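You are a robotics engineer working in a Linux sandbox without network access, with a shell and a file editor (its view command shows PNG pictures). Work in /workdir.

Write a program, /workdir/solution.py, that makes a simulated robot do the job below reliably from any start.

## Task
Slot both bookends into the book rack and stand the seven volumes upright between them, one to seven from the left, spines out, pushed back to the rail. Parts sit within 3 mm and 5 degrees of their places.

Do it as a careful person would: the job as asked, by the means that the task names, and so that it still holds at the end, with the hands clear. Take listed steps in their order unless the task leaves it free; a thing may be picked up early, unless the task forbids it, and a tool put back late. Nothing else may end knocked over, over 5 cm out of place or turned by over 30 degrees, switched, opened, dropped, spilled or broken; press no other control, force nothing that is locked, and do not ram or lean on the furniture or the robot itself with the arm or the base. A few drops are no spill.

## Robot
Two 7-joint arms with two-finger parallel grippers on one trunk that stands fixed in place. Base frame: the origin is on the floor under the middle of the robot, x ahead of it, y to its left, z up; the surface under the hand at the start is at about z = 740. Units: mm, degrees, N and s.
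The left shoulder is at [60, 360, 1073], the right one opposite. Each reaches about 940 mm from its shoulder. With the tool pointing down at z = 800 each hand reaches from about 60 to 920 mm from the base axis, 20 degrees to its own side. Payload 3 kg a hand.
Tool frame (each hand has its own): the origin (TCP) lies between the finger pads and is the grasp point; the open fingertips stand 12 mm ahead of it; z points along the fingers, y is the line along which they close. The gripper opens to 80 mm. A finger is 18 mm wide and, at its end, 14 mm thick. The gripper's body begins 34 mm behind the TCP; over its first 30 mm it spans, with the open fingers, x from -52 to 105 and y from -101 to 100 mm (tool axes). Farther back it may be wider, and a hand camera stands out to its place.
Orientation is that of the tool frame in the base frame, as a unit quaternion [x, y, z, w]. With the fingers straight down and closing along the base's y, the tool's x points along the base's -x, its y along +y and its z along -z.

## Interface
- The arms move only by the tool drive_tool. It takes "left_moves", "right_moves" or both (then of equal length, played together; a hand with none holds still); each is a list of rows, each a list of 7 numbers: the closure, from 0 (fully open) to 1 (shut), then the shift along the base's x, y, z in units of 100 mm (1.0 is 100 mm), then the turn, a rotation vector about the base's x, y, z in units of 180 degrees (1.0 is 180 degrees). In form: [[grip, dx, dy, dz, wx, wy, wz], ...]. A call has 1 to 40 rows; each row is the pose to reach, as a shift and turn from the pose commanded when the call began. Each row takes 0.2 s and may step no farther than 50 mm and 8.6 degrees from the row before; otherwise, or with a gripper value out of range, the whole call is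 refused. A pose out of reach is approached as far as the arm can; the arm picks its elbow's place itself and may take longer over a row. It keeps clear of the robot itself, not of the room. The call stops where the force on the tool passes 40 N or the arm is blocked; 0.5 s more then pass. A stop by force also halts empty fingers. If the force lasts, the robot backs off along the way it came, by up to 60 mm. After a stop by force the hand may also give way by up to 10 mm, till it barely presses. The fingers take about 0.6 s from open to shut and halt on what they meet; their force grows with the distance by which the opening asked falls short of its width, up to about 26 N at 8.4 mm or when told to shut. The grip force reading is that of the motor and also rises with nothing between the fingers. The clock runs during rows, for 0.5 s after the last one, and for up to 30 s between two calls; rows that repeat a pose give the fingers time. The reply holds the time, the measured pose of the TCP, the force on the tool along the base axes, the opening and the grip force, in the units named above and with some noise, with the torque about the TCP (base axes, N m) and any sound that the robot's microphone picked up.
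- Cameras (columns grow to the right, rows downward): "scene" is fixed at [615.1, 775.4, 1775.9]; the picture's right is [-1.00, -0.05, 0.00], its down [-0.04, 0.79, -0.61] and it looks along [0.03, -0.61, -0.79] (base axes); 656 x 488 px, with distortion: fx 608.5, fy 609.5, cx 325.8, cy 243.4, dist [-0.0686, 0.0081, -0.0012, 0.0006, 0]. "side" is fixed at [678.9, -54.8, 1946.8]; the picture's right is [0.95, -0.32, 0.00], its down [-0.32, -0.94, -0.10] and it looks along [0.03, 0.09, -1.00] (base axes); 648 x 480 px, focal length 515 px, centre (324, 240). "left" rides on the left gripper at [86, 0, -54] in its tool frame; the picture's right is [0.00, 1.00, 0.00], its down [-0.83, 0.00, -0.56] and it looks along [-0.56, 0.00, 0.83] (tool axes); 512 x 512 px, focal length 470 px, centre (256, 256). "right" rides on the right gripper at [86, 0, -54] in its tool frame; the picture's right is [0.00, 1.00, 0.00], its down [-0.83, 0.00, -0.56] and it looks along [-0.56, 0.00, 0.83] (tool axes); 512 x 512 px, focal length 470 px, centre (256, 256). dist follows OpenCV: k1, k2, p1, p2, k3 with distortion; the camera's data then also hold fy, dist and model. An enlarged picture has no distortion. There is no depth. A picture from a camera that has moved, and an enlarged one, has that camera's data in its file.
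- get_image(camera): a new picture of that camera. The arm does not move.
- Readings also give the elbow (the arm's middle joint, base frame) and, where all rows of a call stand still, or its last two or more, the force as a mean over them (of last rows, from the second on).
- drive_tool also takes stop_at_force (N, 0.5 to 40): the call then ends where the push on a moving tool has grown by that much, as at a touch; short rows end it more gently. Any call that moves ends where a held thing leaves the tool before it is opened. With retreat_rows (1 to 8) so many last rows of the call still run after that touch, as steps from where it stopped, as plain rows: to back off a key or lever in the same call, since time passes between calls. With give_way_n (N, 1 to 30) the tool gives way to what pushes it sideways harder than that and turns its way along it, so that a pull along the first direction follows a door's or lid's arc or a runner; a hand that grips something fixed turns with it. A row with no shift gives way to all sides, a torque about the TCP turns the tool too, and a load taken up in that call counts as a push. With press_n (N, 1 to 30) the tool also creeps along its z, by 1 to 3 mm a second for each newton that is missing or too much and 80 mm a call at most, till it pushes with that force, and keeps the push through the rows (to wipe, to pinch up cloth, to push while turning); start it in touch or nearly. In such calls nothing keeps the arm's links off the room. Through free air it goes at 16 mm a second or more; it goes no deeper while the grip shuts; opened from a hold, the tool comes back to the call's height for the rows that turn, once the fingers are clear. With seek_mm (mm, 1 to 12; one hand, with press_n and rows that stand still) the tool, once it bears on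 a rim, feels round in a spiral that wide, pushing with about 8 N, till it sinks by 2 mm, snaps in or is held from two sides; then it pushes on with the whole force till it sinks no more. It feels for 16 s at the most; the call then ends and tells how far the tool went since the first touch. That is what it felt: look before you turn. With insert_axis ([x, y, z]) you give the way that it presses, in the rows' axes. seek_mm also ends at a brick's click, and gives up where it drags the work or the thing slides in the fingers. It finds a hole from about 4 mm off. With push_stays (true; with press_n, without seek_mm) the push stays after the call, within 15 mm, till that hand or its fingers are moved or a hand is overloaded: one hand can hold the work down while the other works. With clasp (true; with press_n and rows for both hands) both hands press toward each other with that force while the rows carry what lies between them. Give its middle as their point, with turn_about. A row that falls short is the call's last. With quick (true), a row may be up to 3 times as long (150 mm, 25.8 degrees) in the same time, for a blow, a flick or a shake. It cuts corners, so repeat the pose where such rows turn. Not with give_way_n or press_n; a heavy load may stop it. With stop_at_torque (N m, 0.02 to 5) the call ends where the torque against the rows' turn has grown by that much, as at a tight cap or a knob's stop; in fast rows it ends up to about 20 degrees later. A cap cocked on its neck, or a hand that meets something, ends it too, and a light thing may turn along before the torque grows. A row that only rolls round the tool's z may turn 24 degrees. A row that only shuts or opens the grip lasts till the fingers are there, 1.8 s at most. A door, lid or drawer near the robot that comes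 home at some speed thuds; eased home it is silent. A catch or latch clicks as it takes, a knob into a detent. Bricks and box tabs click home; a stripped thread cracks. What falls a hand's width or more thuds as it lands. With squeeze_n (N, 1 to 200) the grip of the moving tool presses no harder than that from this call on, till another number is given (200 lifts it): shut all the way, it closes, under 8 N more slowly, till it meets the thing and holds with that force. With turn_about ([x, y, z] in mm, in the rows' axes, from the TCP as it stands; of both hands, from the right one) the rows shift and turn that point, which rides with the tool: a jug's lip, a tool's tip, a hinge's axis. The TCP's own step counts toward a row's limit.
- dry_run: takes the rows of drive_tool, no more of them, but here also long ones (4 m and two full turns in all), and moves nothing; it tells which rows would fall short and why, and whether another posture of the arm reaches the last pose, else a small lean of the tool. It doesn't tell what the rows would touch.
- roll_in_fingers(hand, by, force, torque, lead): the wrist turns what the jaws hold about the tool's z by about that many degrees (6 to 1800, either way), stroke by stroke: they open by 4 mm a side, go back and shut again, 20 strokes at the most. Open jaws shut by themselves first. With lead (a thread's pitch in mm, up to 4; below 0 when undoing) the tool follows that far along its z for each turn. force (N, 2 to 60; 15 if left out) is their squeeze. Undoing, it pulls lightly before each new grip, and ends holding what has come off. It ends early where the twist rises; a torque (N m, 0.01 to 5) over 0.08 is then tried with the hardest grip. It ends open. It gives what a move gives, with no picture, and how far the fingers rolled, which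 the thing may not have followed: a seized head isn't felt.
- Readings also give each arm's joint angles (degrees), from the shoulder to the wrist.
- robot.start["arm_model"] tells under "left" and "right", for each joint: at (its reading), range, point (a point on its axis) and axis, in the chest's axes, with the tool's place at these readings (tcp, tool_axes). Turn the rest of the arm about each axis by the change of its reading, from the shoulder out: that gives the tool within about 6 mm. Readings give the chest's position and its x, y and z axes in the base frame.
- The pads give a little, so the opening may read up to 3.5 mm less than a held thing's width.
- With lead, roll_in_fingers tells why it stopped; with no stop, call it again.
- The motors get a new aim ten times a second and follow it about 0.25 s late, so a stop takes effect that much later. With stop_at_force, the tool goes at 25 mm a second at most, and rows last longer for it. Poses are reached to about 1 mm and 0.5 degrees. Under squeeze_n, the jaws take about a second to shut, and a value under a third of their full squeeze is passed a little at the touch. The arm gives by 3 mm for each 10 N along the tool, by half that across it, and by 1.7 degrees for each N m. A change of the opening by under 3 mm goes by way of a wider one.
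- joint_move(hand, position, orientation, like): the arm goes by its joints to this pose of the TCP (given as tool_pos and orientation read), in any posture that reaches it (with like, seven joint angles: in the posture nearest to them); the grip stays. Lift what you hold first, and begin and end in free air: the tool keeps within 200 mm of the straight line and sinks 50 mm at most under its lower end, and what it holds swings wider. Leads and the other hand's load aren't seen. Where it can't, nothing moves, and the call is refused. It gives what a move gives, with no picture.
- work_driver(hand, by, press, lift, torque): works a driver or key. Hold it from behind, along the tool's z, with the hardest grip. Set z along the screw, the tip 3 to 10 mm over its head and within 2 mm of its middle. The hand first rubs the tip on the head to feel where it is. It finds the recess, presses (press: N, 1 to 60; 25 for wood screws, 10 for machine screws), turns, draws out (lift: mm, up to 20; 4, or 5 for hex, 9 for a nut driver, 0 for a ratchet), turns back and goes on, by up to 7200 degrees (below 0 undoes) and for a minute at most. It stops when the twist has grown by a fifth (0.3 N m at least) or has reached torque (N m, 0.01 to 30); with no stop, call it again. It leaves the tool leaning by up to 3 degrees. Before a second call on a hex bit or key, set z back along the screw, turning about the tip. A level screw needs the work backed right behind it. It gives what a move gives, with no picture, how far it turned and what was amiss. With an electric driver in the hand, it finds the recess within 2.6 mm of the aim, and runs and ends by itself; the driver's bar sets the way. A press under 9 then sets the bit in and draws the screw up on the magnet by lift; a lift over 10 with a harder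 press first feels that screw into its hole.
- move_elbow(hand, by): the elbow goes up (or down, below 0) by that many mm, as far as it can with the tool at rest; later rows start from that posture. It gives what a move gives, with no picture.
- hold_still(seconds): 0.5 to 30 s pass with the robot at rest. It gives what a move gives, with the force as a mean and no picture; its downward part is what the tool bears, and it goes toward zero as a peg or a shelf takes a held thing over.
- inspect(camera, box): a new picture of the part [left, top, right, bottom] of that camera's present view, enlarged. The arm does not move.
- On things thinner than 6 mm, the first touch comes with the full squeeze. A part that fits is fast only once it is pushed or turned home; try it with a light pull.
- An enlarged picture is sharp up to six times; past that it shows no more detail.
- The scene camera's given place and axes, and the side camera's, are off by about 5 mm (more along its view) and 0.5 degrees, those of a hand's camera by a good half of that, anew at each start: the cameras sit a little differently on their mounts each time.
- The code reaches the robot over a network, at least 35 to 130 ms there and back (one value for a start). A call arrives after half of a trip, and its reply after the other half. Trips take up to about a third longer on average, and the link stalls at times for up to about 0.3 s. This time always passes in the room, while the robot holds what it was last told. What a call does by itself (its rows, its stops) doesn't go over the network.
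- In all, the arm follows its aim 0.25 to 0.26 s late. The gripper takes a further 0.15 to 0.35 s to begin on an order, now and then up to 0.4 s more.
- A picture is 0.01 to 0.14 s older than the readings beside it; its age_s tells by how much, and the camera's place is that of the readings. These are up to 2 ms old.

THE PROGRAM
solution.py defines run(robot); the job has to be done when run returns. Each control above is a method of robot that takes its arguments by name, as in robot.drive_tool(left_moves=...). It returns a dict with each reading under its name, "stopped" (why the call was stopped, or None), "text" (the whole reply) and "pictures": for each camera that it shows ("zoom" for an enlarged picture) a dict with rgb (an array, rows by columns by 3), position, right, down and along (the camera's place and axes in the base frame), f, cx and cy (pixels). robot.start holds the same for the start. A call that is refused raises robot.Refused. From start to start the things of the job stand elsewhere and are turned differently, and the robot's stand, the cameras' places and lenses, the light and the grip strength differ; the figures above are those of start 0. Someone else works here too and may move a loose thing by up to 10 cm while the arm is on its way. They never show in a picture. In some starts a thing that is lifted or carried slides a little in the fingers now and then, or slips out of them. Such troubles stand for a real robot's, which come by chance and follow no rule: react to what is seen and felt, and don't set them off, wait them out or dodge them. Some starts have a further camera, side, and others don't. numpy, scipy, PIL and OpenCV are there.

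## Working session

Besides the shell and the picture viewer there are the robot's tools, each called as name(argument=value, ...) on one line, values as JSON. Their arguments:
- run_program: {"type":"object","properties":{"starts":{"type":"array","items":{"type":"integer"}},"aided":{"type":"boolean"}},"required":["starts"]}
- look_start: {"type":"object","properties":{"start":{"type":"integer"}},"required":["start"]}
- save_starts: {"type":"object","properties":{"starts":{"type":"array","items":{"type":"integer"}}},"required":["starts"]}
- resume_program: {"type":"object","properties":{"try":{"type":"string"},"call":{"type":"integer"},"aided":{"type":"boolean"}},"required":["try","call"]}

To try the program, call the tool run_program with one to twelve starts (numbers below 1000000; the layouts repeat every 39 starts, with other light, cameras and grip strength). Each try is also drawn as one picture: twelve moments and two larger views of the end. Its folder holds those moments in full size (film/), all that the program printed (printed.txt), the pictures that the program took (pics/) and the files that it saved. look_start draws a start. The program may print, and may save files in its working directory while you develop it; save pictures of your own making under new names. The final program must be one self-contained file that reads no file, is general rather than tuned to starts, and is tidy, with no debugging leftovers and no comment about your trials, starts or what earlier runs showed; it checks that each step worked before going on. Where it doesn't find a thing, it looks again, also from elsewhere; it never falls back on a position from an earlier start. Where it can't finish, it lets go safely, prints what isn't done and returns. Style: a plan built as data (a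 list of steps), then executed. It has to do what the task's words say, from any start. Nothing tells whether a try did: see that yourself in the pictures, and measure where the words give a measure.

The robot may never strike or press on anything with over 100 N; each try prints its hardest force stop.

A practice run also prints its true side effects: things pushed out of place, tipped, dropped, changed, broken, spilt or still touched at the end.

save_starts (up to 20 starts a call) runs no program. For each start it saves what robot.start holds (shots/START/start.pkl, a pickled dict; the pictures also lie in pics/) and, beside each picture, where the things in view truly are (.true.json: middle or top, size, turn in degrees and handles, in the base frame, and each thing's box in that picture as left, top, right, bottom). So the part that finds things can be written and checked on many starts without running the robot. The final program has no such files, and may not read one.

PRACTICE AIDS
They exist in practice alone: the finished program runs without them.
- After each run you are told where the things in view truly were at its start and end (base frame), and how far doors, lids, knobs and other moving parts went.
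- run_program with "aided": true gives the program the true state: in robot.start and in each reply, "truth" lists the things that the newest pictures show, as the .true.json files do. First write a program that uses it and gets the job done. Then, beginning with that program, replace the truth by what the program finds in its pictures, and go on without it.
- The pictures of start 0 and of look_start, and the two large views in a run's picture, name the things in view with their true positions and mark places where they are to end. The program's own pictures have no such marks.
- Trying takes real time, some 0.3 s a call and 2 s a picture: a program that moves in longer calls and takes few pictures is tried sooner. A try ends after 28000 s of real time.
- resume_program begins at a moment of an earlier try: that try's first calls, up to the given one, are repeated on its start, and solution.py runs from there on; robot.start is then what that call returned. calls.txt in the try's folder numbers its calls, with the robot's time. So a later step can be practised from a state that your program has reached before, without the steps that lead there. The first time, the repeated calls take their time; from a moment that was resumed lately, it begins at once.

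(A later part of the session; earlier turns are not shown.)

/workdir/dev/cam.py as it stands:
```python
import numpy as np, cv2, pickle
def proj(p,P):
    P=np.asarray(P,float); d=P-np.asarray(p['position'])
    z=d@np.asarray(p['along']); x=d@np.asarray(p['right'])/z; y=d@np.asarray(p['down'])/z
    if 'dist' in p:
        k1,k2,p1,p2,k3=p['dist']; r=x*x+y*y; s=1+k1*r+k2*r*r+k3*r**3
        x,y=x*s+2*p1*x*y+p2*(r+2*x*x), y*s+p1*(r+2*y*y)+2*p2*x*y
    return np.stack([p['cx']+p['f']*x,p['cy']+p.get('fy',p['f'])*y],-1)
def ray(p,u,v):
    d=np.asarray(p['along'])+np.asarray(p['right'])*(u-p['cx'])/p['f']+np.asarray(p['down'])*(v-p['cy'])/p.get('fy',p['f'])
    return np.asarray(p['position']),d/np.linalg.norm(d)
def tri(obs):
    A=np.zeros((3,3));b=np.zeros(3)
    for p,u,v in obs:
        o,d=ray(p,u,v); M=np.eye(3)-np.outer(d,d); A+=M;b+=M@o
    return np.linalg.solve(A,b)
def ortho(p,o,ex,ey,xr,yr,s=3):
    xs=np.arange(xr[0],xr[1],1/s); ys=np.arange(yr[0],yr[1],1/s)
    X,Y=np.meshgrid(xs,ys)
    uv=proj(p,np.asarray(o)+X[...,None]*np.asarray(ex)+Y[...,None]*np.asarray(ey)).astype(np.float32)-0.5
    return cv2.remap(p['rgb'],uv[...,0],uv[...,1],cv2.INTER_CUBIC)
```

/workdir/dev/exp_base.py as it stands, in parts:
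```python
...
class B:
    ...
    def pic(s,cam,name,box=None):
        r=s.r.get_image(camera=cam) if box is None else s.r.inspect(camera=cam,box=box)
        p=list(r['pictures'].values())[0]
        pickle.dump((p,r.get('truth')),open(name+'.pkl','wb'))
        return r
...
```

View /workdir/pics/a.png

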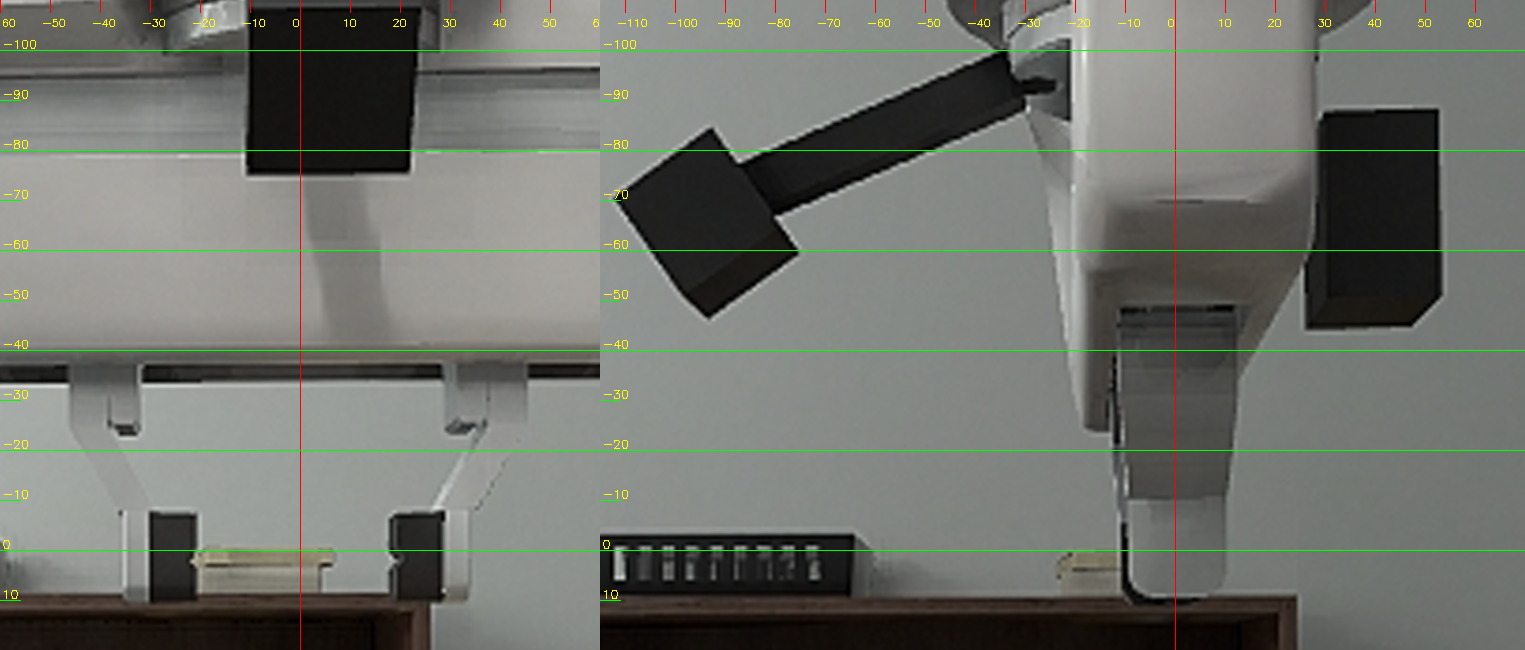

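```bash
cd /workdir
cat > dev/truth.py <<'E'
import json,glob,pickle,numpy as np
def load(s):
    th={}
    for f in glob.glob(f'/workdir/shots/{s}/pics/*.true.json'):
        for t in json.load(open(f))['things']:
            n=t['name']
            if n=='slot-in bookend': n+=' L' if t['centre'][1]>0 else ' R'
            th[n]=t
    return th,pickle.load(open(f'/workdir/shots/{s}/start.pkl','rb'))
E
python3 - <<'E'
import sys; sys.path.insert(0,'dev')
from cam import *; from truth import load
from PIL import Image
ims=[]
for s in [0,6,8,11,14,16,17,23,25,33,35,38]:
    th,d=load(s)
    im=ortho(d['pictures']['side'],[0,0,740],[0,-1,0],[-1,0,0],(-560,640),(-1200,-200),0.42).copy()
    for x in range(300,1200,100):
        cv2.line(im,(0,int((1200-x)*.42)),(14,int((1200-x)*.42)),(255,255,0),1); cv2.putText(im,str(x),(16,int((1200-x)*.42)+4),0,0.35,(255,255,0),1)
    for y in (360,-360): cv2.circle(im,(int((560-y)*.42),int(1140*.42)),int(795*.42),(0,255,0),1)
    cv2.putText(im,str(s),(60,25),0,0.9,(255,255,0),2); ims.append(im)
Image.fromarray(np.vstack([np.hstack(ims[i:i+3]) for i in range(0,12,3)])).save('pics/a.png')
E
```

```text
(no output)
```

View /workdir/pics/a.png

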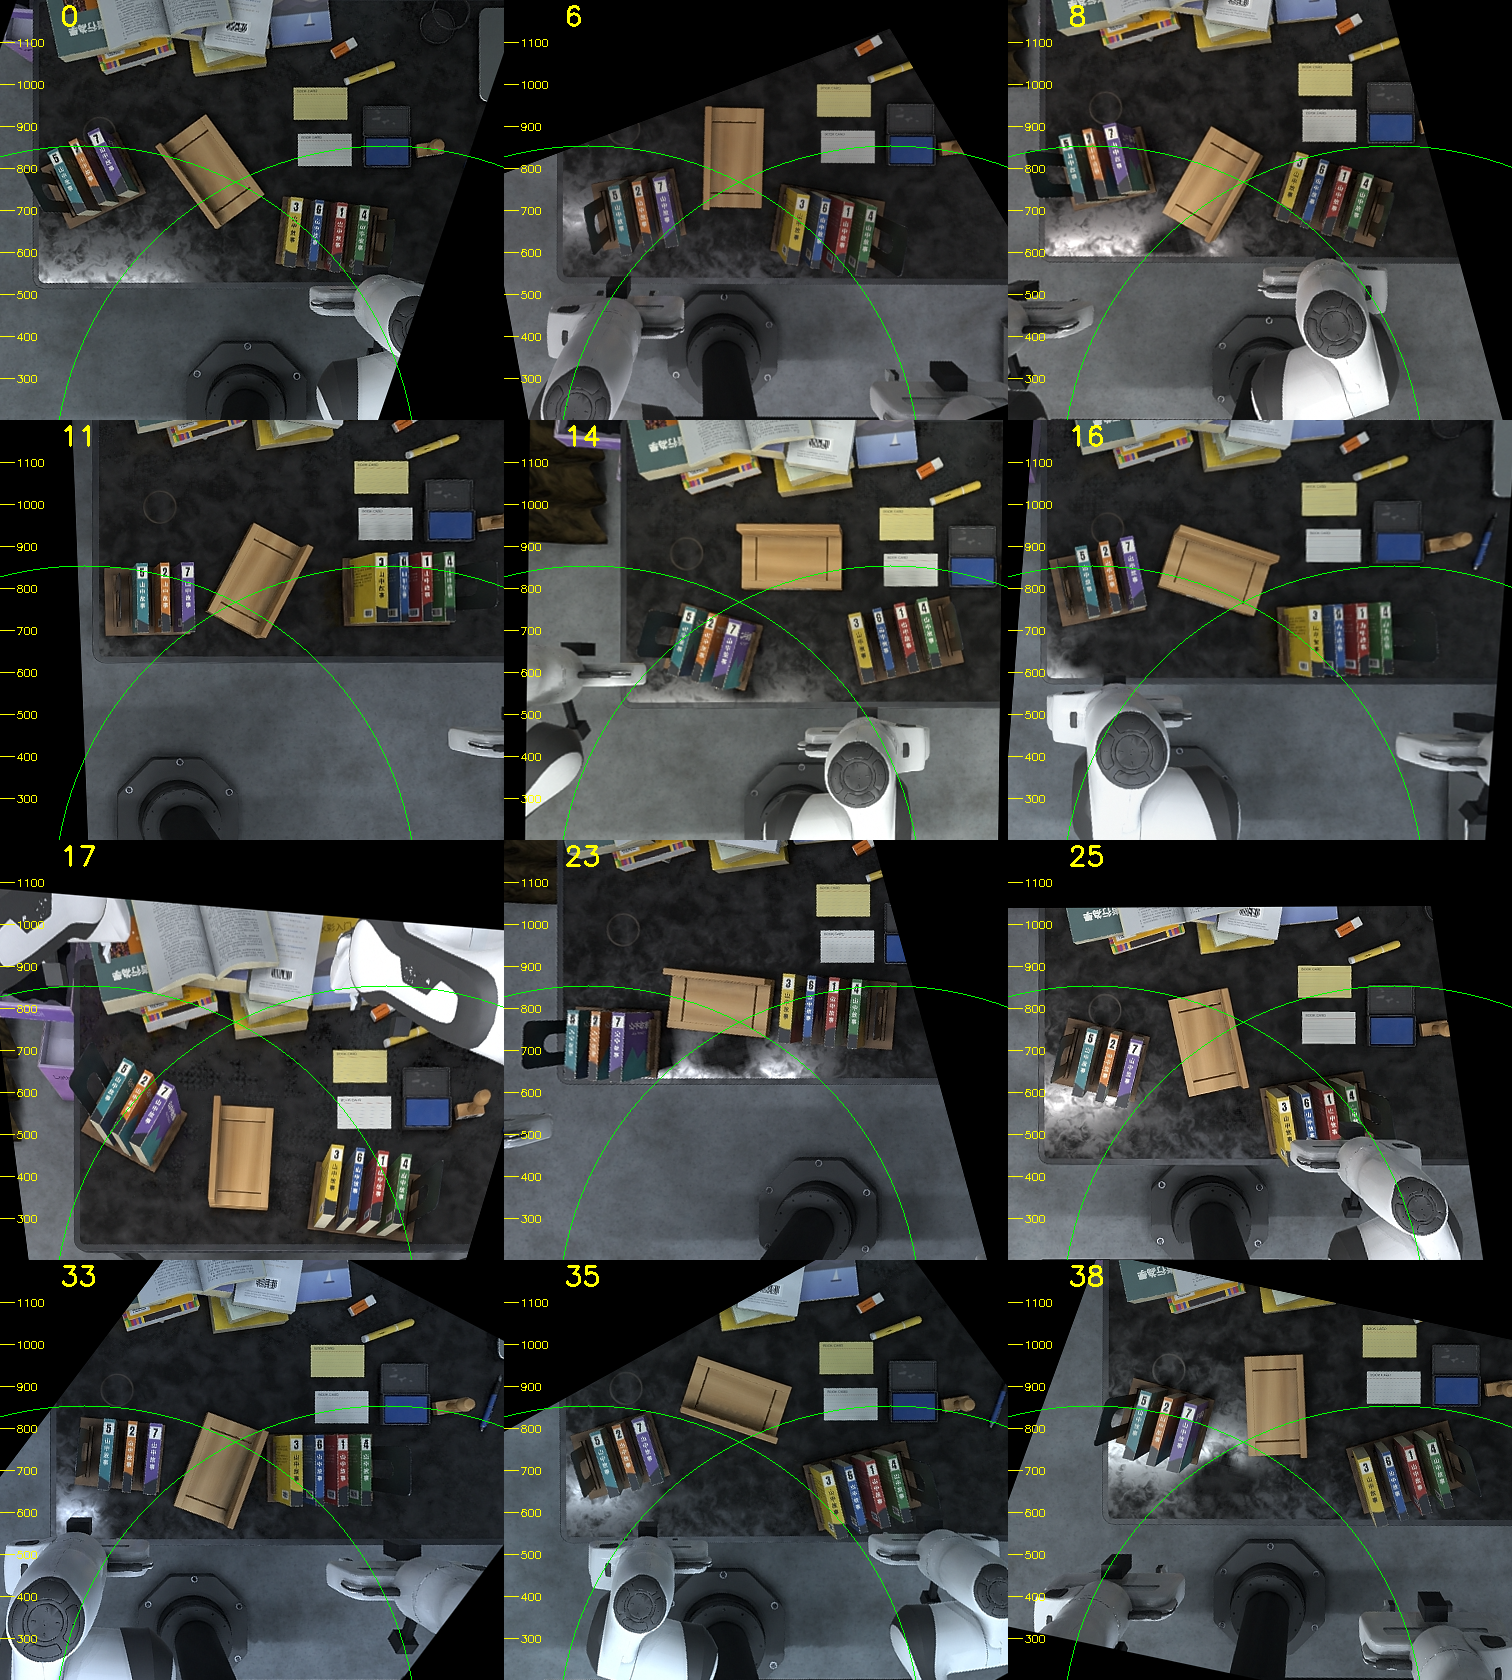

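```bash
cd /workdir
cat > dev/exp_base.py <<'E'
import numpy as np, pickle
from scipy.spatial.transform import Rotation as Rot
np.set_printoptions(precision=2,suppress=True)
def Rz(d): return Rot.from_euler('z',d,degrees=True).as_matrix()
def Ry(d): return Rot.from_euler('y',d,degrees=True).as_matrix()
def Rx(d): return Rot.from_euler('x',d,degrees=True).as_matrix()
DOWN=np.diag([-1.,1,-1])
def find(truth,name): return [t for t in truth if t['name']==name]
class B:
    def __init__(s,robot):
        s.r=robot; s.last=robot.start; s.g={'left':0.,'right':0.}
    def pose(s,h):
        return np.array(s.last[h+'_tool_pos']),Rot.from_quat(s.last[h+'_orientation']).as_matrix()
    def extra(s):
        return [x for x in s.last['text'].split('\n') if not x.startswith(('left_','right_','clock','chest','left joints','right joints'))]
    def move(s,h,p=None,R=None,g=None,step=40,ang=8,hold=0,q=False,**kw):
        p0,R0=s.pose(h)
        p=p0 if p is None else np.array(p,float); R=R0 if R is None else R
        if g is not None: s.g[h]=g
        w=Rot.from_matrix(R@R0.T).as_rotvec(degrees=True); d=p-p0
        n=int(max(1,np.ceil(np.linalg.norm(d)/step),np.ceil(np.linalg.norm(w)/ang)))
        rows=[[s.g[h],*(d*k/n/100),*(w*k/n/180)] for k in range(1,n+1)]
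        rows+= [rows[-1]]*hold
        s.last=l=s.r.drive_tool(**{h+'_moves':rows},**kw)
        p1,R1=s.pose(h)
        if not q or l['stopped']: print(h[0],p,'err',p1-p,Rot.from_matrix(R1@R.T).as_rotvec(degrees=True),'F',l[h+'_ft_force'],'T',l[h+'_torque'],'w',l[h+'_gripper_width'],[e[:90] for e in s.extra()])
        return l
    def fine(s,h,p,R,n=3,**kw):
        for i in range(n): s.move(h,p,R,hold=1,q=i<n-1,**kw)
    def pic(s,cam,name,box=None):
        r=s.r.get_image(camera=cam) if box is None else s.r.inspect(camera=cam,box=box)
        p=list(r['pictures'].values())[0]
        pickle.dump((p,r.get('truth')),open(name+'.pkl','wb'))
        return r
    def still(s,h,t=2):
        r=s.r.hold_still(seconds=t); s.last=r; print('   still',r[h+'_tool_pos'],r[h+'_ft_force'],r[h+'_torque'],r[h+'_gripper_width'])
    def truth(s,name,cam='scene'):
        return [{k:v for k,v in t.items() if k in('centre','yaw','tilt','foot_top_z')} for t in find(s.r.get_image(camera=cam)['truth'],name)]
E
cat dev/exp_base.py > solution.py; cat >> solution.py <<'E'
def run(robot):
    b=B(robot); T=robot.start['truth']
    b.move('left',[500,400,1100],q=True)
    h='right'
    e=[t for t in find(T,'slot-in bookend') if t['centre'][1]<0][0]
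    R=Rz(e['yaw']+90)@DOWN; c=np.array(e['centre'])
    b.move(h,[c[0],c[1],1000],R,g=0.7,hold=2)
    for i in range(4): b.move(h,[c[0],c[1],1000],R,hold=1)
    b.move(h,[c[0],c[1]+.5,1000],R,hold=1);b.move(h,[c[0]+.5,c[1],1000],R,hold=1);b.still(h)
    b.move(h,[c[0],c[1],900],R,step=20,hold=2); b.fine(h,[c[0],c[1],900],R)
    b.move(h,g=1,hold=4)
    b.move(h,[c[0],c[1],1050],R,step=15,hold=2)
    t=b.truth('book rack')[0]; print(t); rk=np.array(t['centre']); Q=Rz(t['yaw'])
    W=lambda x,y,z: rk*[1,1,0]+Q@[x,y,z]
    R=Q@Rz(90)@DOWN
    b.move(h,W(82.5,0,1050),R,q=True)
    b.fine(h,W(72.5,0,935),R)
    t=b.truth('book rack')[0]; print(t)
    b.pic(h,'s0'); b.pic(h,'s1',[216,10,326,120]); b.pic(h,'s2',[216,130,326,240])
    b.move('left',W(-130,-20,900),Rz(-90)@Ry(-20)@DOWN,q=True)
    b.pic('left','s3')
    b.fine(h,W(82.5,0,925),R)
    b.pic(h,'s4',[200,10,310,120])
    b.move(h,W(82.5,0,890),R,step=1,stop_at_force=4); b.still(h)
    b.pic('left','s5')
    print(b.truth('slot-in bookend'))
    b.move(h,g=0.7,hold=4)
    print(b.truth('slot-in bookend'))
    b.pic('left','s6')
    b.move(h,W(82.5,0,1000),R)
E
```

```text
(no output)
```

run_program(starts=[32], aided=true)

```text
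start 32: the program ran to its end; ended at 48 s after 38 calls; force stops 0; side effects: none; picture: runs/007_start32/film.png
truly, at the start (base frame, mm): book rack middle [663.0, -57.0, 774.0], turned -90.0 degrees; slot-in bookend middle [651.0, 323.0, 830.0], turned -84.0 degrees; teal volume middle [657.0, 273.0, 800.0], turned -84.0 degrees; orange volume middle [662.0, 224.0, 800.0], turned -84.0 degrees; purple volume middle [668.0, 175.0, 800.0], turned -84.0 degrees; yellow volume middle [590.0, -240.0, 800.0], turned -95.0 degrees; blue volume middle [586.0, -289.0, 800.0], turned -95.0 degrees; red volume middle [582.0, -338.0, 800.0], turned -95.0 degrees; green volume middle [578.0, -387.0, 800.0], turned -95.0 degrees; slot-in bookend middle [574.0, -438.0, 830.0], turned -95.0 degrees; small book holder middle [659.0, 248.0, 755.0], turned -84.0 degrees; long book holder middle [582.0, -338.0, 755.0], turned -95.0 degrees; book card middle [750.0, -305.0, 740.0]
truly, at the end (base frame, mm): book rack middle [663.0, -57.0, 774.0], turned -90.0 degrees; slot-in bookend middle [651.0, 323.0, 830.0], turned -84.0 degrees; teal volume middle [657.0, 273.0, 800.0], turned -84.0 degrees; orange volume middle [662.0, 224.0, 800.0], turned -84.0 degrees; purple volume middle [668.0, 175.0, 800.0], turned -84.0 degrees; yellow volume middle [590.0, -240.0, 800.0], turned -95.0 degrees; blue volume middle [586.0, -289.0, 800.0], turned -95.0 degrees; red volume middle [582.0, -338.0, 800.0], turned -95.0 degrees; green volume middle [578.0, -387.0, 800.0], turned -95.0 degrees; slot-in bookend middle [662.0, -142.0, 830.0], turned -90.0 degrees; small book holder middle [659.0, 248.0, 755.0], turned -84.0 degrees; book card middle [750.0,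 -305.0, 740.0]; long book holder middle [582.0, -338.0, 755.0], turned -95.0 degrees; book card middle [860.0, -295.0, 740.0]; ink pad middle [780.0, -450.0, 748.0], turned -90.0 degrees; open book front half middle [1068.0, 149.0, 850.0], turned to 200.8 degrees (shut 0.0, open 190.0)
truly, parts that move: essay book cover turns from 0 (shut) to 175 (open) degrees: -0 at the start, -0 to -0 on the way, -0 at the end; open book front half turns from 0 (shut) to 190 (open) degrees: 200.8 at the start, 200.8 to 200.8 on the way, 200.8 at the end
0.0, 0.02, 0.0] w 24.4 []
r [ 574. -438. 1000.] err [ 1.   0.4 -0.6] [ 0.34 -0.13  0.3 ] F [0.4, -1.2, -0.4] T [0.03, 0.01, -0.01] w 24.4 []
r [ 574. -438. 1000.] err [ 0.3 -0.2 -0.7] [-0.35 -0.21 -0.16] F [0.1, 0.8, 0.2] T [-0.03, 0.01, 0.03] w 24.4 []
r [ 574. -438. 1000.] err [0.5 1.1 0.1] [-0.22  0.24 -0.16] F [0.2, -0.1, 0.2] T [-0.04, -0.01, 0.0] w 24.4 []
r [ 574. -438. 1000.] err [ 0.5 -0.7  0.5] [ 0.34 -0.13  0.41] F [-0.1, -0.4, -1.4] T [0.02, 0.02, -0.01] w 24.4 []
r [ 574.  -437.5 1000. ] err [ 0.   0.4 -0.3] [ 0.34 -0.13 -0.16] F [-0.6, 0.9, -0.3] T [0.02, 0.06, 0.01] w 24.4 []
r [ 574.5 -438.  1000. ] err [-0.7  0.5 -0.2] [-0.1   0.23 -0.16] F [-0.1, 0.4, -1.0] T [-0.01, 0.03, 0.05] w 24.4 []
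   still [573.9, -437.4, 999.9] [-0.3, 0.0, 0.5] [-0.04, -0.01, 0.0] 24.4
r [ 574. -438.  900.] err [-0.3 -0.1  0.7] [-0.35 -0.1  -0.04] F [0.4, 0.2, 0.9] T [0.0, 0.0, 0.02] w 24.4 []
r [ 574. -438.  900.] err [-0.7 -0.2 -0.3] [ 0.35  0.1  -0.04] F [0.1, 0.4, -0.1] T [0.0, -0.01, 0.01] w 24.4 []
r [ 573.3 -438.2  899.7] err [0.1 0.3 0.1] [ 0.22 -0.12 -0.  ] F [0.0, 0.5, 0.8] T [0.19, -0.03, 0.06] w 1.9 []
r [ 574. -438. 1050.] err [0.  0.  0.6] [-0.46 -0.09 -0.16] F [0.3, 1.3, -1.5] T [0.0, 0.02, 0.05] w 1.9 []
{'centre': [663.0, -57.0, 774.0], 'yaw': -90.0, 'tilt': 0, 'foot_top_z': [740.0, 808.0]}
r [ 663.  -129.5  935. ] err [ 0.  -0.6  0.4] [-0.23  0.34 -0.46] F [0.2, 1.0, -1.5] T [0.07, 0.02, 0.02] w 1.9 []
{'centre': [663.0, -57.0, 774.0], 'yaw': -90.0, 'tilt': 0, 'foot_top_z': [740.0, 808.0]}
r [ 663.  -139.5  925. ] err [-0.4 -0.5 -0.5] [0.11 0.   0.23] F [-0.3, -0.9, -1.8] T [0.0, 0.0, -0.02] w 1.9 []
r [ 663.  -139.5  890. ] err [-0.7 -0.7  9.9] [ 0.11  0.11 -0.34] F [0.8, 0.2, -1.4] T [-0.02, 0.01, 0.01] w 1.9 ['stopped in row 29 (right hand): the force on the tool changed by as much as was asked; the']
   still [662.4, -140.2, 899.7] [-0.2, -0.5, -1.4] [0.01, 0.0, 0.0] 1.9
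[{'centre': [651.0, 323.0, 830.0], 'yaw': -84.0, 'tilt': 1, 'foot_top_z': [748.0, 913.0]}, {'centre': [662.0, -140.0, 831.0], 'yaw': -90.0, 'tilt': 0, 'foot_top_z': [748.0, 913.0]}]
r [ 662.4 -140.2  899.7] err [0. 0. 0.] [0. 0. 0.] F [1.1, 0.5, -0.2] T [-0.02, 0.03, 0.02] w 24.0 []
[{'centre': [651.0, 323.0, 830.0], 'yaw': -84.0, 'tilt': 1, 'foot_top_z': [748.0, 913.0]}, {'centre': [662.0, -142.0, 830.0], 'yaw': -90.0, 'tilt': 2, 'foot_top_z': [748.0, 913.0]}]
r [ 663.  -139.5 1000. ] err [ 1.   0.2 -0.7] [-0.23  0.23  0.23] F [-0.3, 0.0, -0.4] T [0.0, 0.05, 0.0] w 24.0 []
```

```bash
cd /workdir; cat > dev/sheet.py <<'E'
import sys,pickle,numpy as np,cv2
from PIL import Image
d=sys.argv[1]; names=sys.argv[3:]; cols=int(sys.argv[2])
ims=[]
for n in names:
    im=np.array(Image.open(f'{d}/{n}').convert('RGB')) if n.endswith(('.png','.jpg')) else pickle.load(open(f'{d}/{n}.pkl','rb'))[0]['rgb']
    ims.append(cv2.resize(im,(512,512)))
while len(ims)%cols: ims.append(np.zeros_like(ims[0]))
Image.fromarray(np.vstack([np.hstack(ims[i:i+cols]) for i in range(0,len(ims),cols)])).save('/workdir/pics/a.png')
E
python3 dev/sheet.py runs/007_start32 3 s0 s1 s4 s3 s5 s6
```

```text
(no output)
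```

View /workdir/pics/a.png

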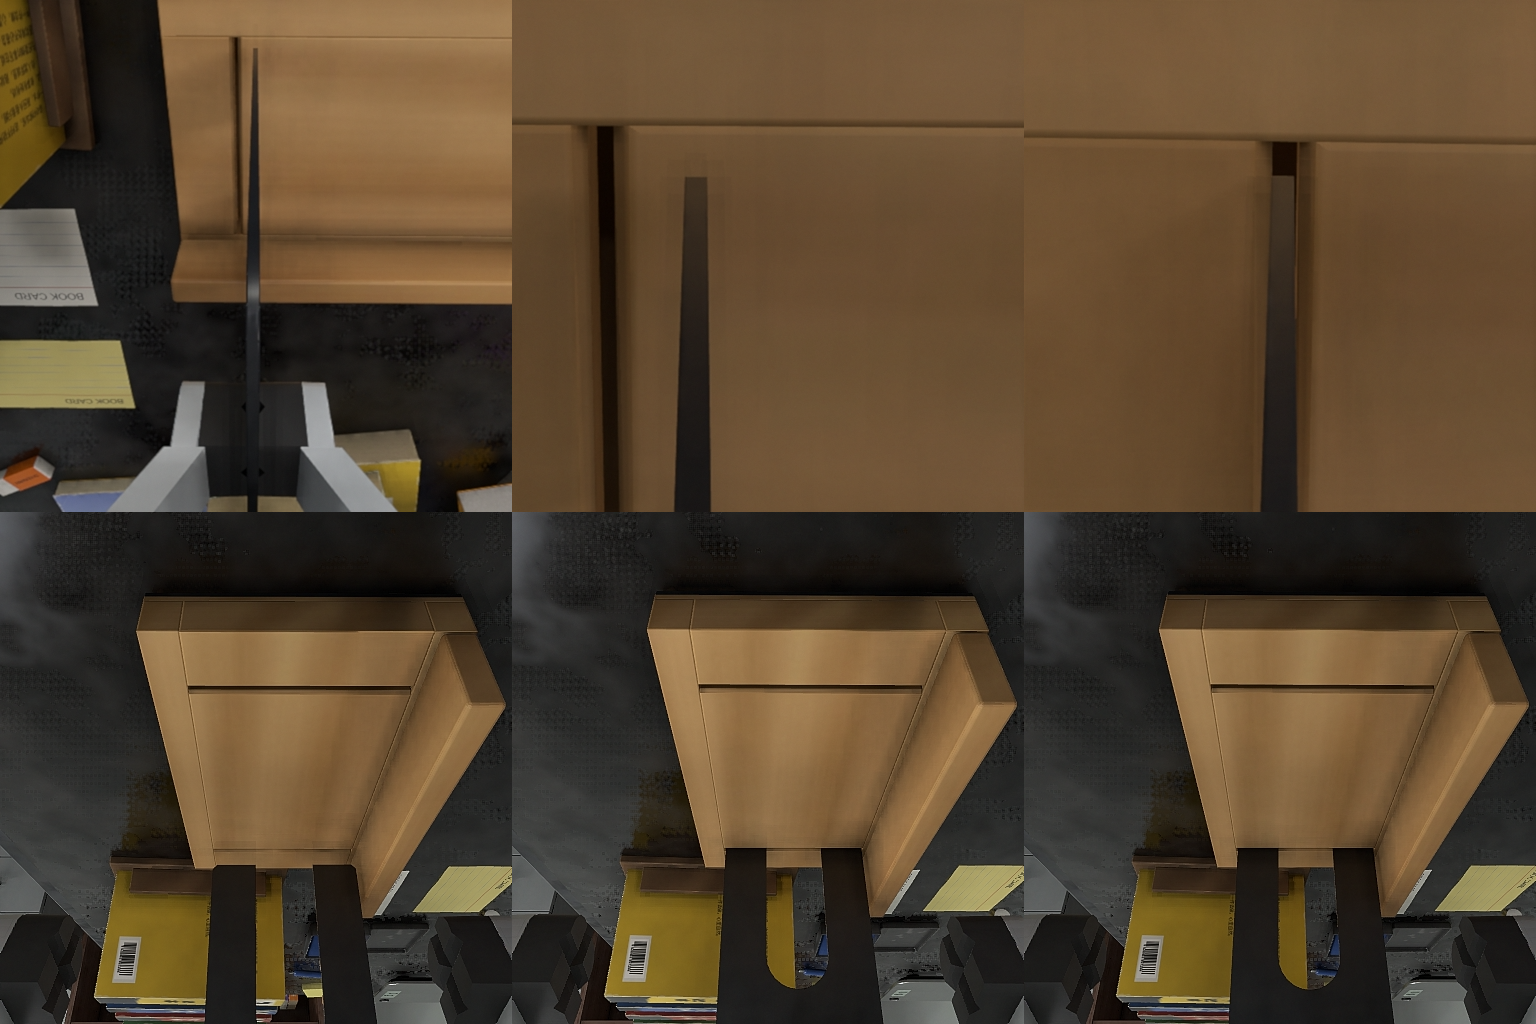

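```bash
cd /workdir
cat dev/exp_base.py > solution.py; cat >> solution.py <<'E'
def run(robot):
    b=B(robot); T=robot.start['truth']
    h='right'
    def rel(rows,tag,**kw):
        b.last=robot.drive_tool(right_moves=rows,**kw); p,R=b.pose(h); print(tag,p,Rot.from_matrix(R@DOWN.T).as_rotvec(degrees=True))
    Z=[0]*7
    for i in range(3): rel([Z]*2,'zero')
    for i in range(6): rel([[0,0,0.002,0,0,0,0]]*2,'+0.2y')
    for i in range(4): rel([[0,0,0,-0.1,0,0,0]]*2,'-10z')
    for i in range(4): rel([[0,0,0,0.1,0,0,0]]*6,'+10z')
    for i in range(3): rel([[0,0,0,-0.01*k,0,0,0] for k in range(1,11)],'-10z saf',stop_at_force=5)
    b.move('left',[500,400,1100],q=True)
    # drag test
    t=b.truth('book rack')[0]; print(t); rk=np.array(t['centre']); Q=Rz(t['yaw'])
    W=lambda x,y,z: rk*[1,1,0]+Q@[x,y,z]
    b.move(h,W(0,-20,850),DOWN,g=0.3,hold=2)
    t=b.truth('book rack')[0]; print(t); rk=np.array(t['centre']); Q=Rz(t['yaw'])
    b.move(h,W(0,-20,786),DOWN,hold=1,step=20)
    for f in (10,20):
        p=b.pose(h)[0]
        b.move(h,p,DOWN,hold=8,press_n=f)
        p=b.pose(h)[0]
        b.move(h,p+[-15,0,0],DOWN,step=2,press_n=f)
        print(b.truth('book rack'))
    b.move(h,W(0,-20,1000),DOWN)
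    # book and handover
    e=find(T,'yellow volume')[0]; c=np.array(e['centre']); R=Rz(e['yaw']+90)@DOWN
    b.move(h,[c[0],c[1],900],R,g=1-34/80,hold=2);b.fine(h,[c[0],c[1],870],R,n=2)
    b.move(h,[c[0],c[1],843],R,step=3,stop_at_force=6)
    b.move(h,g=1,hold=3)
    b.move(h,[c[0],c[1],1000],R,step=15,hold=2)
    H=np.array([600,0,1050.]); s=np.sqrt(.5)
    by=np.array([0,s,-s]); bz=np.array([0,s,s]); bx=np.cross(by,bz)
    Rg=np.column_stack([-bz,np.cross(by,-bz),by]); Rt=np.column_stack([-by,np.cross(-bz,-by),-bz])
    b.move(h,H-42.5*by,Rg,step=20,ang=6,hold=2); print(b.last['right_joint angles'])
    pt=H-40*by+63*bz
    b.move('left',pt+80*bz,Rt,g=0.4,hold=2); print(b.last['left_joint angles'])
    b.pic('left','h0'); b.pic('scene','h1'); print(b.truth('yellow volume'))
    b.move('left',pt,Rt,step=10,hold=2); print(b.last['left_joint angles'])
    b.move('left',g=1,hold=3); b.still('left')
    b.move('right',g=0.4,hold=3); b.still('left')
    b.move('right',H-150*by,Rg,step=20)
    b.move('right',[500,-400,1100],DOWN)
    h='left'
    b.pic('left','h2')
    t=b.truth('book rack')[0]; print(t); rk=np.array(t['centre']); Q=Rz(t['yaw'])
    R=Q@Rz(90)@DOWN
    b.move(h,W(0,-68,1000),R,step=20,ang=6,hold=2); b.still(h); print(b.truth('yellow volume'))
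    b.move(h,W(0,-68,915),R,step=20,hold=2); b.pic('left','h3')
    b.move(h,W(0,-68,895),R,step=1,stop_at_force=5); b.still(h); print(b.truth('yellow volume'))
    b.move(h,g=0.5,hold=3); print(b.truth('yellow volume'))
    b.move(h,W(0,-100,900),R); b.move(h,g=1,hold=3)
    b.move(h,W(0,-100,886),R)
    for y in (-88,-80,-72,-64):
        b.move(h,W(0,y,886),R,step=2,hold=3); print(b.truth('yellow volume'))
    b.pic('scene','h4')
    b.move(h,W(0,-100,886),R);print(b.truth('yellow volume'))
E
```

```text
(no output)
```

run_program(starts=[32], aided=true)

```text
start 32: the program ran to its end; ended at 118 s after 76 calls; force stops 0; side effects: none; picture: runs/008_start32/film.png
truly, at the start (base frame, mm): book rack middle [663.0, -57.0, 774.0], turned -90.0 degrees; slot-in bookend middle [651.0, 323.0, 830.0], turned -84.0 degrees; teal volume middle [657.0, 273.0, 800.0], turned -84.0 degrees; orange volume middle [662.0, 224.0, 800.0], turned -84.0 degrees; purple volume middle [668.0, 175.0, 800.0], turned -84.0 degrees; yellow volume middle [590.0, -240.0, 800.0], turned -95.0 degrees; blue volume middle [586.0, -289.0, 800.0], turned -95.0 degrees; red volume middle [582.0, -338.0, 800.0], turned -95.0 degrees; green volume middle [578.0, -387.0, 800.0], turned -95.0 degrees; slot-in bookend middle [574.0, -438.0, 830.0], turned -95.0 degrees; small book holder middle [659.0, 248.0, 755.0], turned -84.0 degrees; long book holder middle [582.0, -338.0, 755.0], turned -95.0 degrees; book card middle [750.0, -305.0, 740.0]
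truly, at the end (base frame, mm): book rack middle [663.0, -57.0, 774.0], turned -90.0 degrees; slot-in bookend middle [651.0, 323.0, 830.0], turned -84.0 degrees; teal volume middle [657.0, 273.0, 800.0], turned -84.0 degrees; orange volume middle [662.0, 224.0, 800.0], turned -84.0 degrees; purple volume middle [668.0, 175.0, 800.0], turned -84.0 degrees; yellow volume middle [662.0, -57.0, 843.0], turned -90.0 degrees; blue volume middle [586.0, -289.0, 800.0], turned -95.0 degrees; red volume middle [582.0, -338.0, 800.0], turned -95.0 degrees; green volume middle [578.0, -387.0, 800.0], turned -95.0 degrees; slot-in bookend middle [574.0, -438.0, 830.0], turned -95.0 degrees; long book holder middle [582.0, -338.0, 755.0], turned -95.0 degrees; book card middle [750.0, -305.0, 740.0]; small book holder middle [659.0, 248.0, 755.0], turned -84.0 degrees; book card middle [860.0, -295.0, 740.0]; rubber stamp middle [750.0, -550.0, 779.0], turned -82.0 degrees; ink pad middle [780.0, -450.0, 748.0], turned -90.0 degrees
truly, parts that move: bookkeeping textbook cover turns from 0 (shut) to 175 (open) degrees: -0 at the start, -0 to -0 on the way, -0 at the end; psychology book cover turns from 0 (shut) to 175 (open) degrees: -0 at the start, -0 to -0 on the way, -0 at the end
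 [ 500. -400. 1100.] err [-1.4  0.6  1.1] [-0.23 -0.23 -0.23] F [0.9, 1.1, -0.5] T [-0.01, -0.02, 0.03] w 47.6 []
{'centre': [663.0, -57.0, 774.0], 'yaw': -90.0, 'tilt': 0, 'foot_top_z': [740.0, 808.0]}
l [ 595.  -57. 1000.] err [ 1.5 -1.5  0.3] [0.11 0.34 0.11] F [-0.6, 0.5, -0.2] T [-0.02, 0.13, 0.03] w 25.8 []
   still [596.5, -58.5, 1000.3] [0.3, 0.7, 0.1] [0.01, 0.07, 0.0] 25.8
[{'centre': [636.0, -59.0, 939.0], 'yaw': -90.0, 'tilt': 1, 'foot_top_z': [863.0, 1014.0]}]
l [595. -57. 915.] err [-0.1  0.6 -0.6] [-0.34  0.11  0.11] F [0.1, 0.1, 0.7] T [0.01, 0.13, -0.01] w 25.8 []
l [595. -57. 895.] err [-0.9  0.3  9.2] [ 0.23 -0.46  0.23] F [0.7, 1.2, -0.3] T [0.02, -0.11, 0.02] w 25.8 ['stopped in row 17 (left hand): the force on the tool changed by as much as was asked; the ']
   still [594.1, -56.7, 904.2] [-0.1, 0.6, 0.2] [0.0, -0.15, 0.04] 25.8
[{'centre': [635.0, -56.0, 843.0], 'yaw': -90.0, 'tilt': 0, 'foot_top_z': [768.0, 918.0]}]
l [594.1 -56.7 904.2] err [-0.1  0.1 -1. ] [0. 0. 0.] F [0.5, 0.4, 0.4] T [0.02, -0.01, -0.03] w 39.9 []
[{'centre': [635.0, -56.0, 843.0], 'yaw': -90.0, 'tilt': 0, 'foot_top_z': [768.0, 918.0]}]
l [563. -57. 900.] err [-0.2  0.2  0. ] [-0.11  0.11 -0.34] F [1.5, 1.0, -0.4] T [-0.01, 0.04, 0.03] w 39.9 []
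l [562.8 -56.8 900. ] err [-0.6 -0.6 -0.6] [ 0.    0.11 -0.11] F [0.2, -0.6, 0.0] T [0.03, 0.01, -0.02] w 0.2 []
l [563. -57. 886.] err [-0.1 -0.1  0.6] [-0.11  0.23  0.11] F [0.0, -0.5, 0.2] T [0.04, -0.02, 0.02] w 0.2 []
l [575. -57. 886.] err [ 0.8  0.5 -0.5] [ 0.23 -0.11  0.11] F [-0.5, 0.4, 0.3] T [0.02, -0.05, -0.01] w 0.2 []
[{'centre': [639.0, -57.0, 843.0], 'yaw': -90.0, 'tilt': 0, 'foot_top_z': [768.0, 918.0]}]
l [583. -57. 886.] err [-0.2  0.7  0.6] [ 0.23 -0.11  0.11] F [-1.7, 0.0, -0.3] T [-0.03, -0.04, -0.01] w 0.2 []
[{'centre': [646.0, -56.0, 843.0], 'yaw': -90.0, 'tilt': 0, 'foot_top_z': [768.0, 918.0]}]
l [591. -57. 886.] err [-0.2  0.  -0.2] [-0.34 -0.23  0.11] F [-0.2, -0.3, -0.3] T [-0.03, -0.01, -0.01] w 0.2 []
[{'centre': [654.0, -57.0, 843.0], 'yaw': -90.0, 'tilt': 0, 'foot_top_z': [768.0, 918.0]}]
l [599. -57. 886.] err [ 0.6 -0.3  0.2] [-0.11  0.11 -0.46] F [-1.1, -0.1, -0.4] T [-0.02, -0.04, -0.03] w 0.2 []
[{'centre': [662.0, -57.0, 843.0], 'yaw': -90.0, 'tilt': 0, 'foot_top_z': [768.0, 918.0]}]
l [563. -57. 886.] err [-1.8  1.1 -0.5] [-0.11  0.    0.11] F [-0.4, -0.1, 0.6] T [0.0, 0.0, -0.01] w 0.2 []
[{'centre': [662.0, -57.0, 843.0], 'yaw': -90.0, 'tilt': 0, 'foot_top_z': [768.0, 918.0]}]
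```

```bash
cd /workdir; head -48 runs/008_start32/printed.txt | cut -c1-200; python3 dev/sheet.py runs/008_start32 3 h0 h1 h3
```

```text
zero [ 450.2 -261.2 1067.6] [0. 0. 0.]
zero [ 450.2 -261.3 1067.6] [0. 0. 0.]
zero [ 450.2 -261.3 1067.6] [0. 0. 0.]
+0.2y [ 450.2 -261.2 1067.6] [0. 0. 0.]
+0.2y [ 450.7 -260.7 1067.5] [0. 0. 0.]
+0.2y [ 450.7 -260.7 1067.5] [0. 0. 0.]
+0.2y [ 450.7 -260.7 1067.5] [0. 0. 0.]
+0.2y [ 449.9 -260.2 1067.8] [0. 0. 0.]
+0.2y [ 449.9 -260.3 1067.8] [0. 0. 0.]
-10z [ 450.1 -260.2 1058.3] [0. 0. 0.]
-10z [ 450.3 -259.5 1047.7] [0. 0. 0.]
-10z [ 450.4 -259.6 1038.3] [0. 0. 0.]
-10z [ 449.4 -259.  1027.7] [0. 0. 0.]
+10z [ 450.  -260.2 1037.8] [0. 0. 0.]
+10z [ 450.5 -260.7 1047.7] [0. 0. 0.]
+10z [ 451.  -260.6 1057.4] [0. 0. 0.]
+10z [ 451.1 -260.7 1067.6] [0. 0. 0.]
-10z saf [ 450.3 -260.4 1057.8] [0. 0. 0.]
-10z saf [ 449.7 -260.9 1048.2] [0. 0. 0.]
-10z saf [ 449.3 -260.5 1037.4] [0. 0. 0.]
{'centre': [663.0, -57.0, 774.0], 'yaw': -90.0, 'tilt': 0, 'foot_top_z': [740.0, 808.0]}
r [643. -57. 850.] err [-0.6 -0.6  1.2] [0. 0. 0.] F [-1.4, -0.4, 0.1] T [0.0, -0.02, 0.02] w 55.9 []
{'centre': [663.0, -57.0, 774.0], 'yaw': -90.0, 'tilt': 0, 'foot_top_z': [740.0, 808.0]}
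r [643. -57. 786.] err [ 0.7 -0.1 -1.1] [0. 0. 0.] F [0.2, -0.8, 0.0] T [-0.01, 0.01, 0.02] w 55.9 []
r [643.7 -57.1 784.9] err [ 0.2  1.3 -4.7] [ 0.   -0.11  0.  ] F [-1.5, 0.7, 9.4] T [-0.06, 0.09, 0.03] w 55.4 []
r [628.9 -55.8 780.2] err [3.8 0.  0.2] [ 0.   -0.46  0.  ] F [6.2, -0.2, 10.2] T [-0.27, 0.07, 0.18] w 55.8 []
[{'centre': [663.0, -57.0, 774.0], 'yaw': -90.0, 'tilt': 0, 'foot_top_z': [740.0, 808.0]}]
r [632.7 -55.8 780.4] err [ 0.   0.  -0.1] [ 0.   -0.11  0.  ] F [0.0, -4.0, 20.1] T [-0.12, 0.09, 0.06] w 55.8 []
r [617.7 -55.8 780.3] err [3.5 0.2 0.2] [ 0.   -0.34  0.  ] F [9.8, -1.4, 21.3] T [-0.09, 0.04, 0.08] w 55.8 []
[{'centre': [663.0, -57.0, 774.0], 'yaw': -90.0, 'tilt': 0, 'foot_top_z': [740.0, 808.0]}]
r [ 643.  -57. 1000.] err [ -8.6  -0.5 -11.8] [0.11 0.92 0.  ] F [0.5, -0.1, -0.5] T [-0.02, 0.02, 0.0] w 55.8 []
r [ 590. -240.  900.] err [ 2.3 -0.2 -1.1] [-0.11  0.12 -0.16] F [0.2, 0.2, 1.1] T [-0.03, -0.04, -0.02] w 34.2 []
r [ 590. -240.  870.] err [-0.9  0.   0.4] [-0.11  0.   -0.16] F [0.1, 0.0, 0.0] T [0.0, -0.03, -0.05] w 34.2 []
r [ 590. -240.  843.] err [-0.4 -0.5  0.3] [-0.11  0.   -0.16] F [-0.1, -0.1, 0.7] T [0.01, -0.03, -0.02] w 34.2 []
r [ 589.6 -240.5  843.3] err [0. 0. 0.] [0. 0. 0.] F [0.3, -0.3, 0.4] T [0.03, 0.01, 0.07] w 25.9 []
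r [ 590. -240. 1000.] err [-0.7 -1.3 -0.6] [ 0.34 -0.13 -0.16] F [-0.4, 0.0, -2.3] T [-0.02, -0.02, -0.02] w 25.9 []
r [ 600.    -30.05 1080.05] err [-0.5   1.45  1.25] [-0.28 -0.21  0.09] F [-0.3, 0.3, -2.6] T [-0.1, -0.02, 0.05] w 25.9 []
[8.5, 8.1, 15.8, 114.8, 53.0, 50.3, -99.3]
l [ 600.     72.83 1179.4 ] err [-0.6   0.47  0.4 ] [ 0.03 -0.02 -0.26] F [-0.6, -0.2, 0.6] T [0.0, -0.05, -0.01] w 48.1 []
[13.3, 0.6, 4.3, 110.1, 48.9, 63.4, 86.6]
[{'centre': [599.0, 1.0, 1051.0], 'yaw': 0.0, 'tilt': 45, 'foot_top_z': [961.0, 1141.0]}]
l [ 600.     16.26 1122.83] err [-1.5  -0.16  0.17] [ 0.03 -0.04  0.11] F [0.1, -0.2, -0.2] T [-0.01, 0.0, 0.02] w 48.1 []
[16.8, 6.1, 7.7, 111.5, 51.8, 53.5, 85.6]
l [ 598.5   16.1 1123. ] err [0.2 0.  0.1] [0. 0. 0.] F [0.2, 0.0, 0.5] T [0.1, -0.01, 0.11] w 25.8 []
   still [598.7, 16.1, 1123.1] [0.7, -0.6, 0.5] [-0.07, -0.02, -0.05] 25.8
r [ 599.3  -28.7 1081.2] err [0.1 0.  0. ] [0. 0. 0.] F [0.7, -0.4, -0.1] T [-0.01, 0.01, -0.01] w 47.6 []
   still [598.7, 16.1, 1122.4] [-0.1, -0.6, -0.2] [0.01, 0.01, -0.01] 25.8
r [ 600.   -106.07 1156.07] err [ 1.5  -0.63 -0.37] [-0.03  0.04  0.11] F [-0.2, 0.4, -0.6] T [0.02, 0.03, 0.02] w 47.6 []
```

View /workdir/pics/a.png

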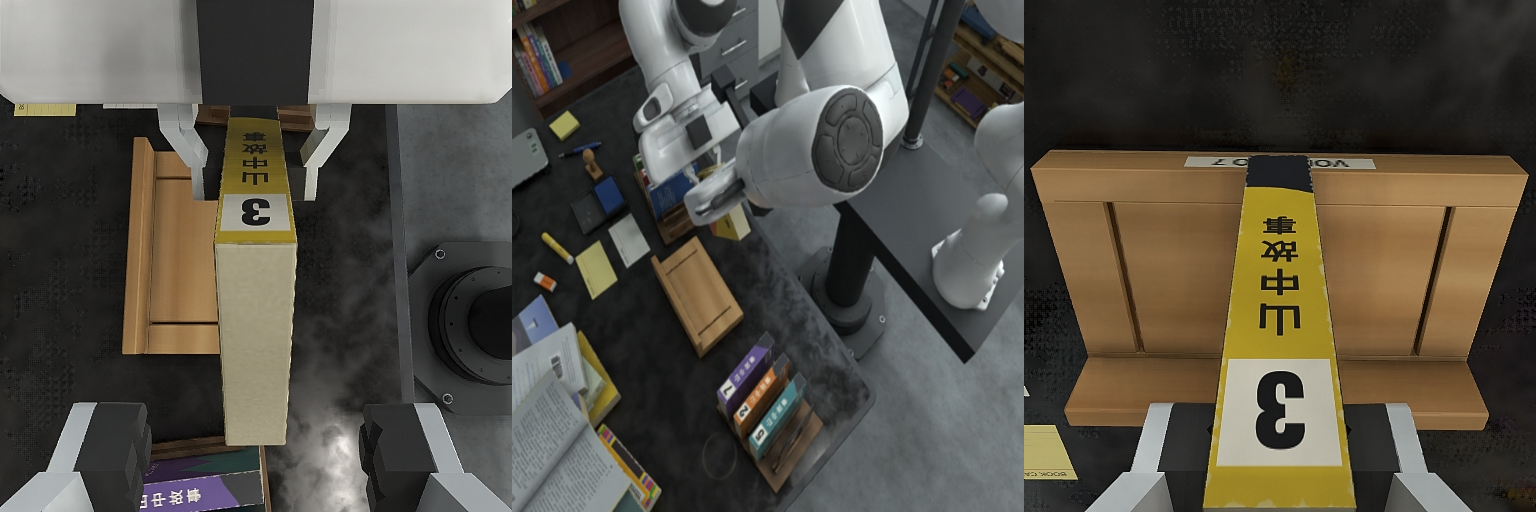

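```bash
cd /workdir
cat dev/exp_base.py > solution.py; cat >> solution.py <<'E'
def run(robot):
    b=B(robot); T=robot.start['truth']
    for h,s in (('left',1),('right',-1)):
        p=b.pose(h)[0]; b.move(h,[p[0],p[1]+s*60,1150],q=True)
    TT={}
    for h,s in (('left',1),('right',-1)):
        b.move(h,[500,s*240,1230],Ry(20)@DOWN,hold=2,q=True)
    for h in ('left','right'):
        for t in b.pic(h,'survey_'+h)['truth']: TT[t['name']+(('L' if t['centre'][1]>0 else 'R') if 'bookend' in t['name'] else '')]=t
    for t in T: TT.setdefault(t['name']+(('L' if t['centre'][1]>0 else 'R') if 'bookend' in t['name'] else ''),t)
    for h,s,names in (('left',1,['orange volume','purple volume']),('right',-1,['red volume','yellow volume'])):
        e=TT['slot-in bookend'+h[0].upper()]; c=np.array(e['centre'])*[1,1,0]; Q=Rz(e['yaw']+90)
        b.move(h,c+Q@[0,s*40,1030],Q@Rz(-s*70)@DOWN,hold=2,q=True); b.pic(h,'end_'+h)
        b.move(h,c+Q@[-10,s*45,990],Q@DOWN,hold=2,q=True); b.pic(h,'end2_'+h)
        for n in names:
            e=TT[n]; c=np.array(e['centre'])*[1,1,0]
            b.move(h,c+Q@[-20,0,965],Q@DOWN,g=.5,hold=2,q=True); b.pic(h,'book_'+n.split()[0])
        c=np.array(TT['book rack']['centre'])*[1,1,0]
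        b.move(h,[550,s*240,1050],DOWN,g=0,q=True)
        for k,psi in enumerate((15,-35,-75)):
            R=Rz(s*psi)@Ry(-5)@DOWN
            along=R@[-.56,0,.83]; cam=c+[0,0,770]-along*(360,330,300)[k]
            b.move(h,cam-R@[86,0,-54],R,hold=2,q=True); b.pic(h,f'rack_{h}{k}')
        b.move(h,[450,s*400,1100],DOWN,q=True)
E
```

```text
(no output)
```

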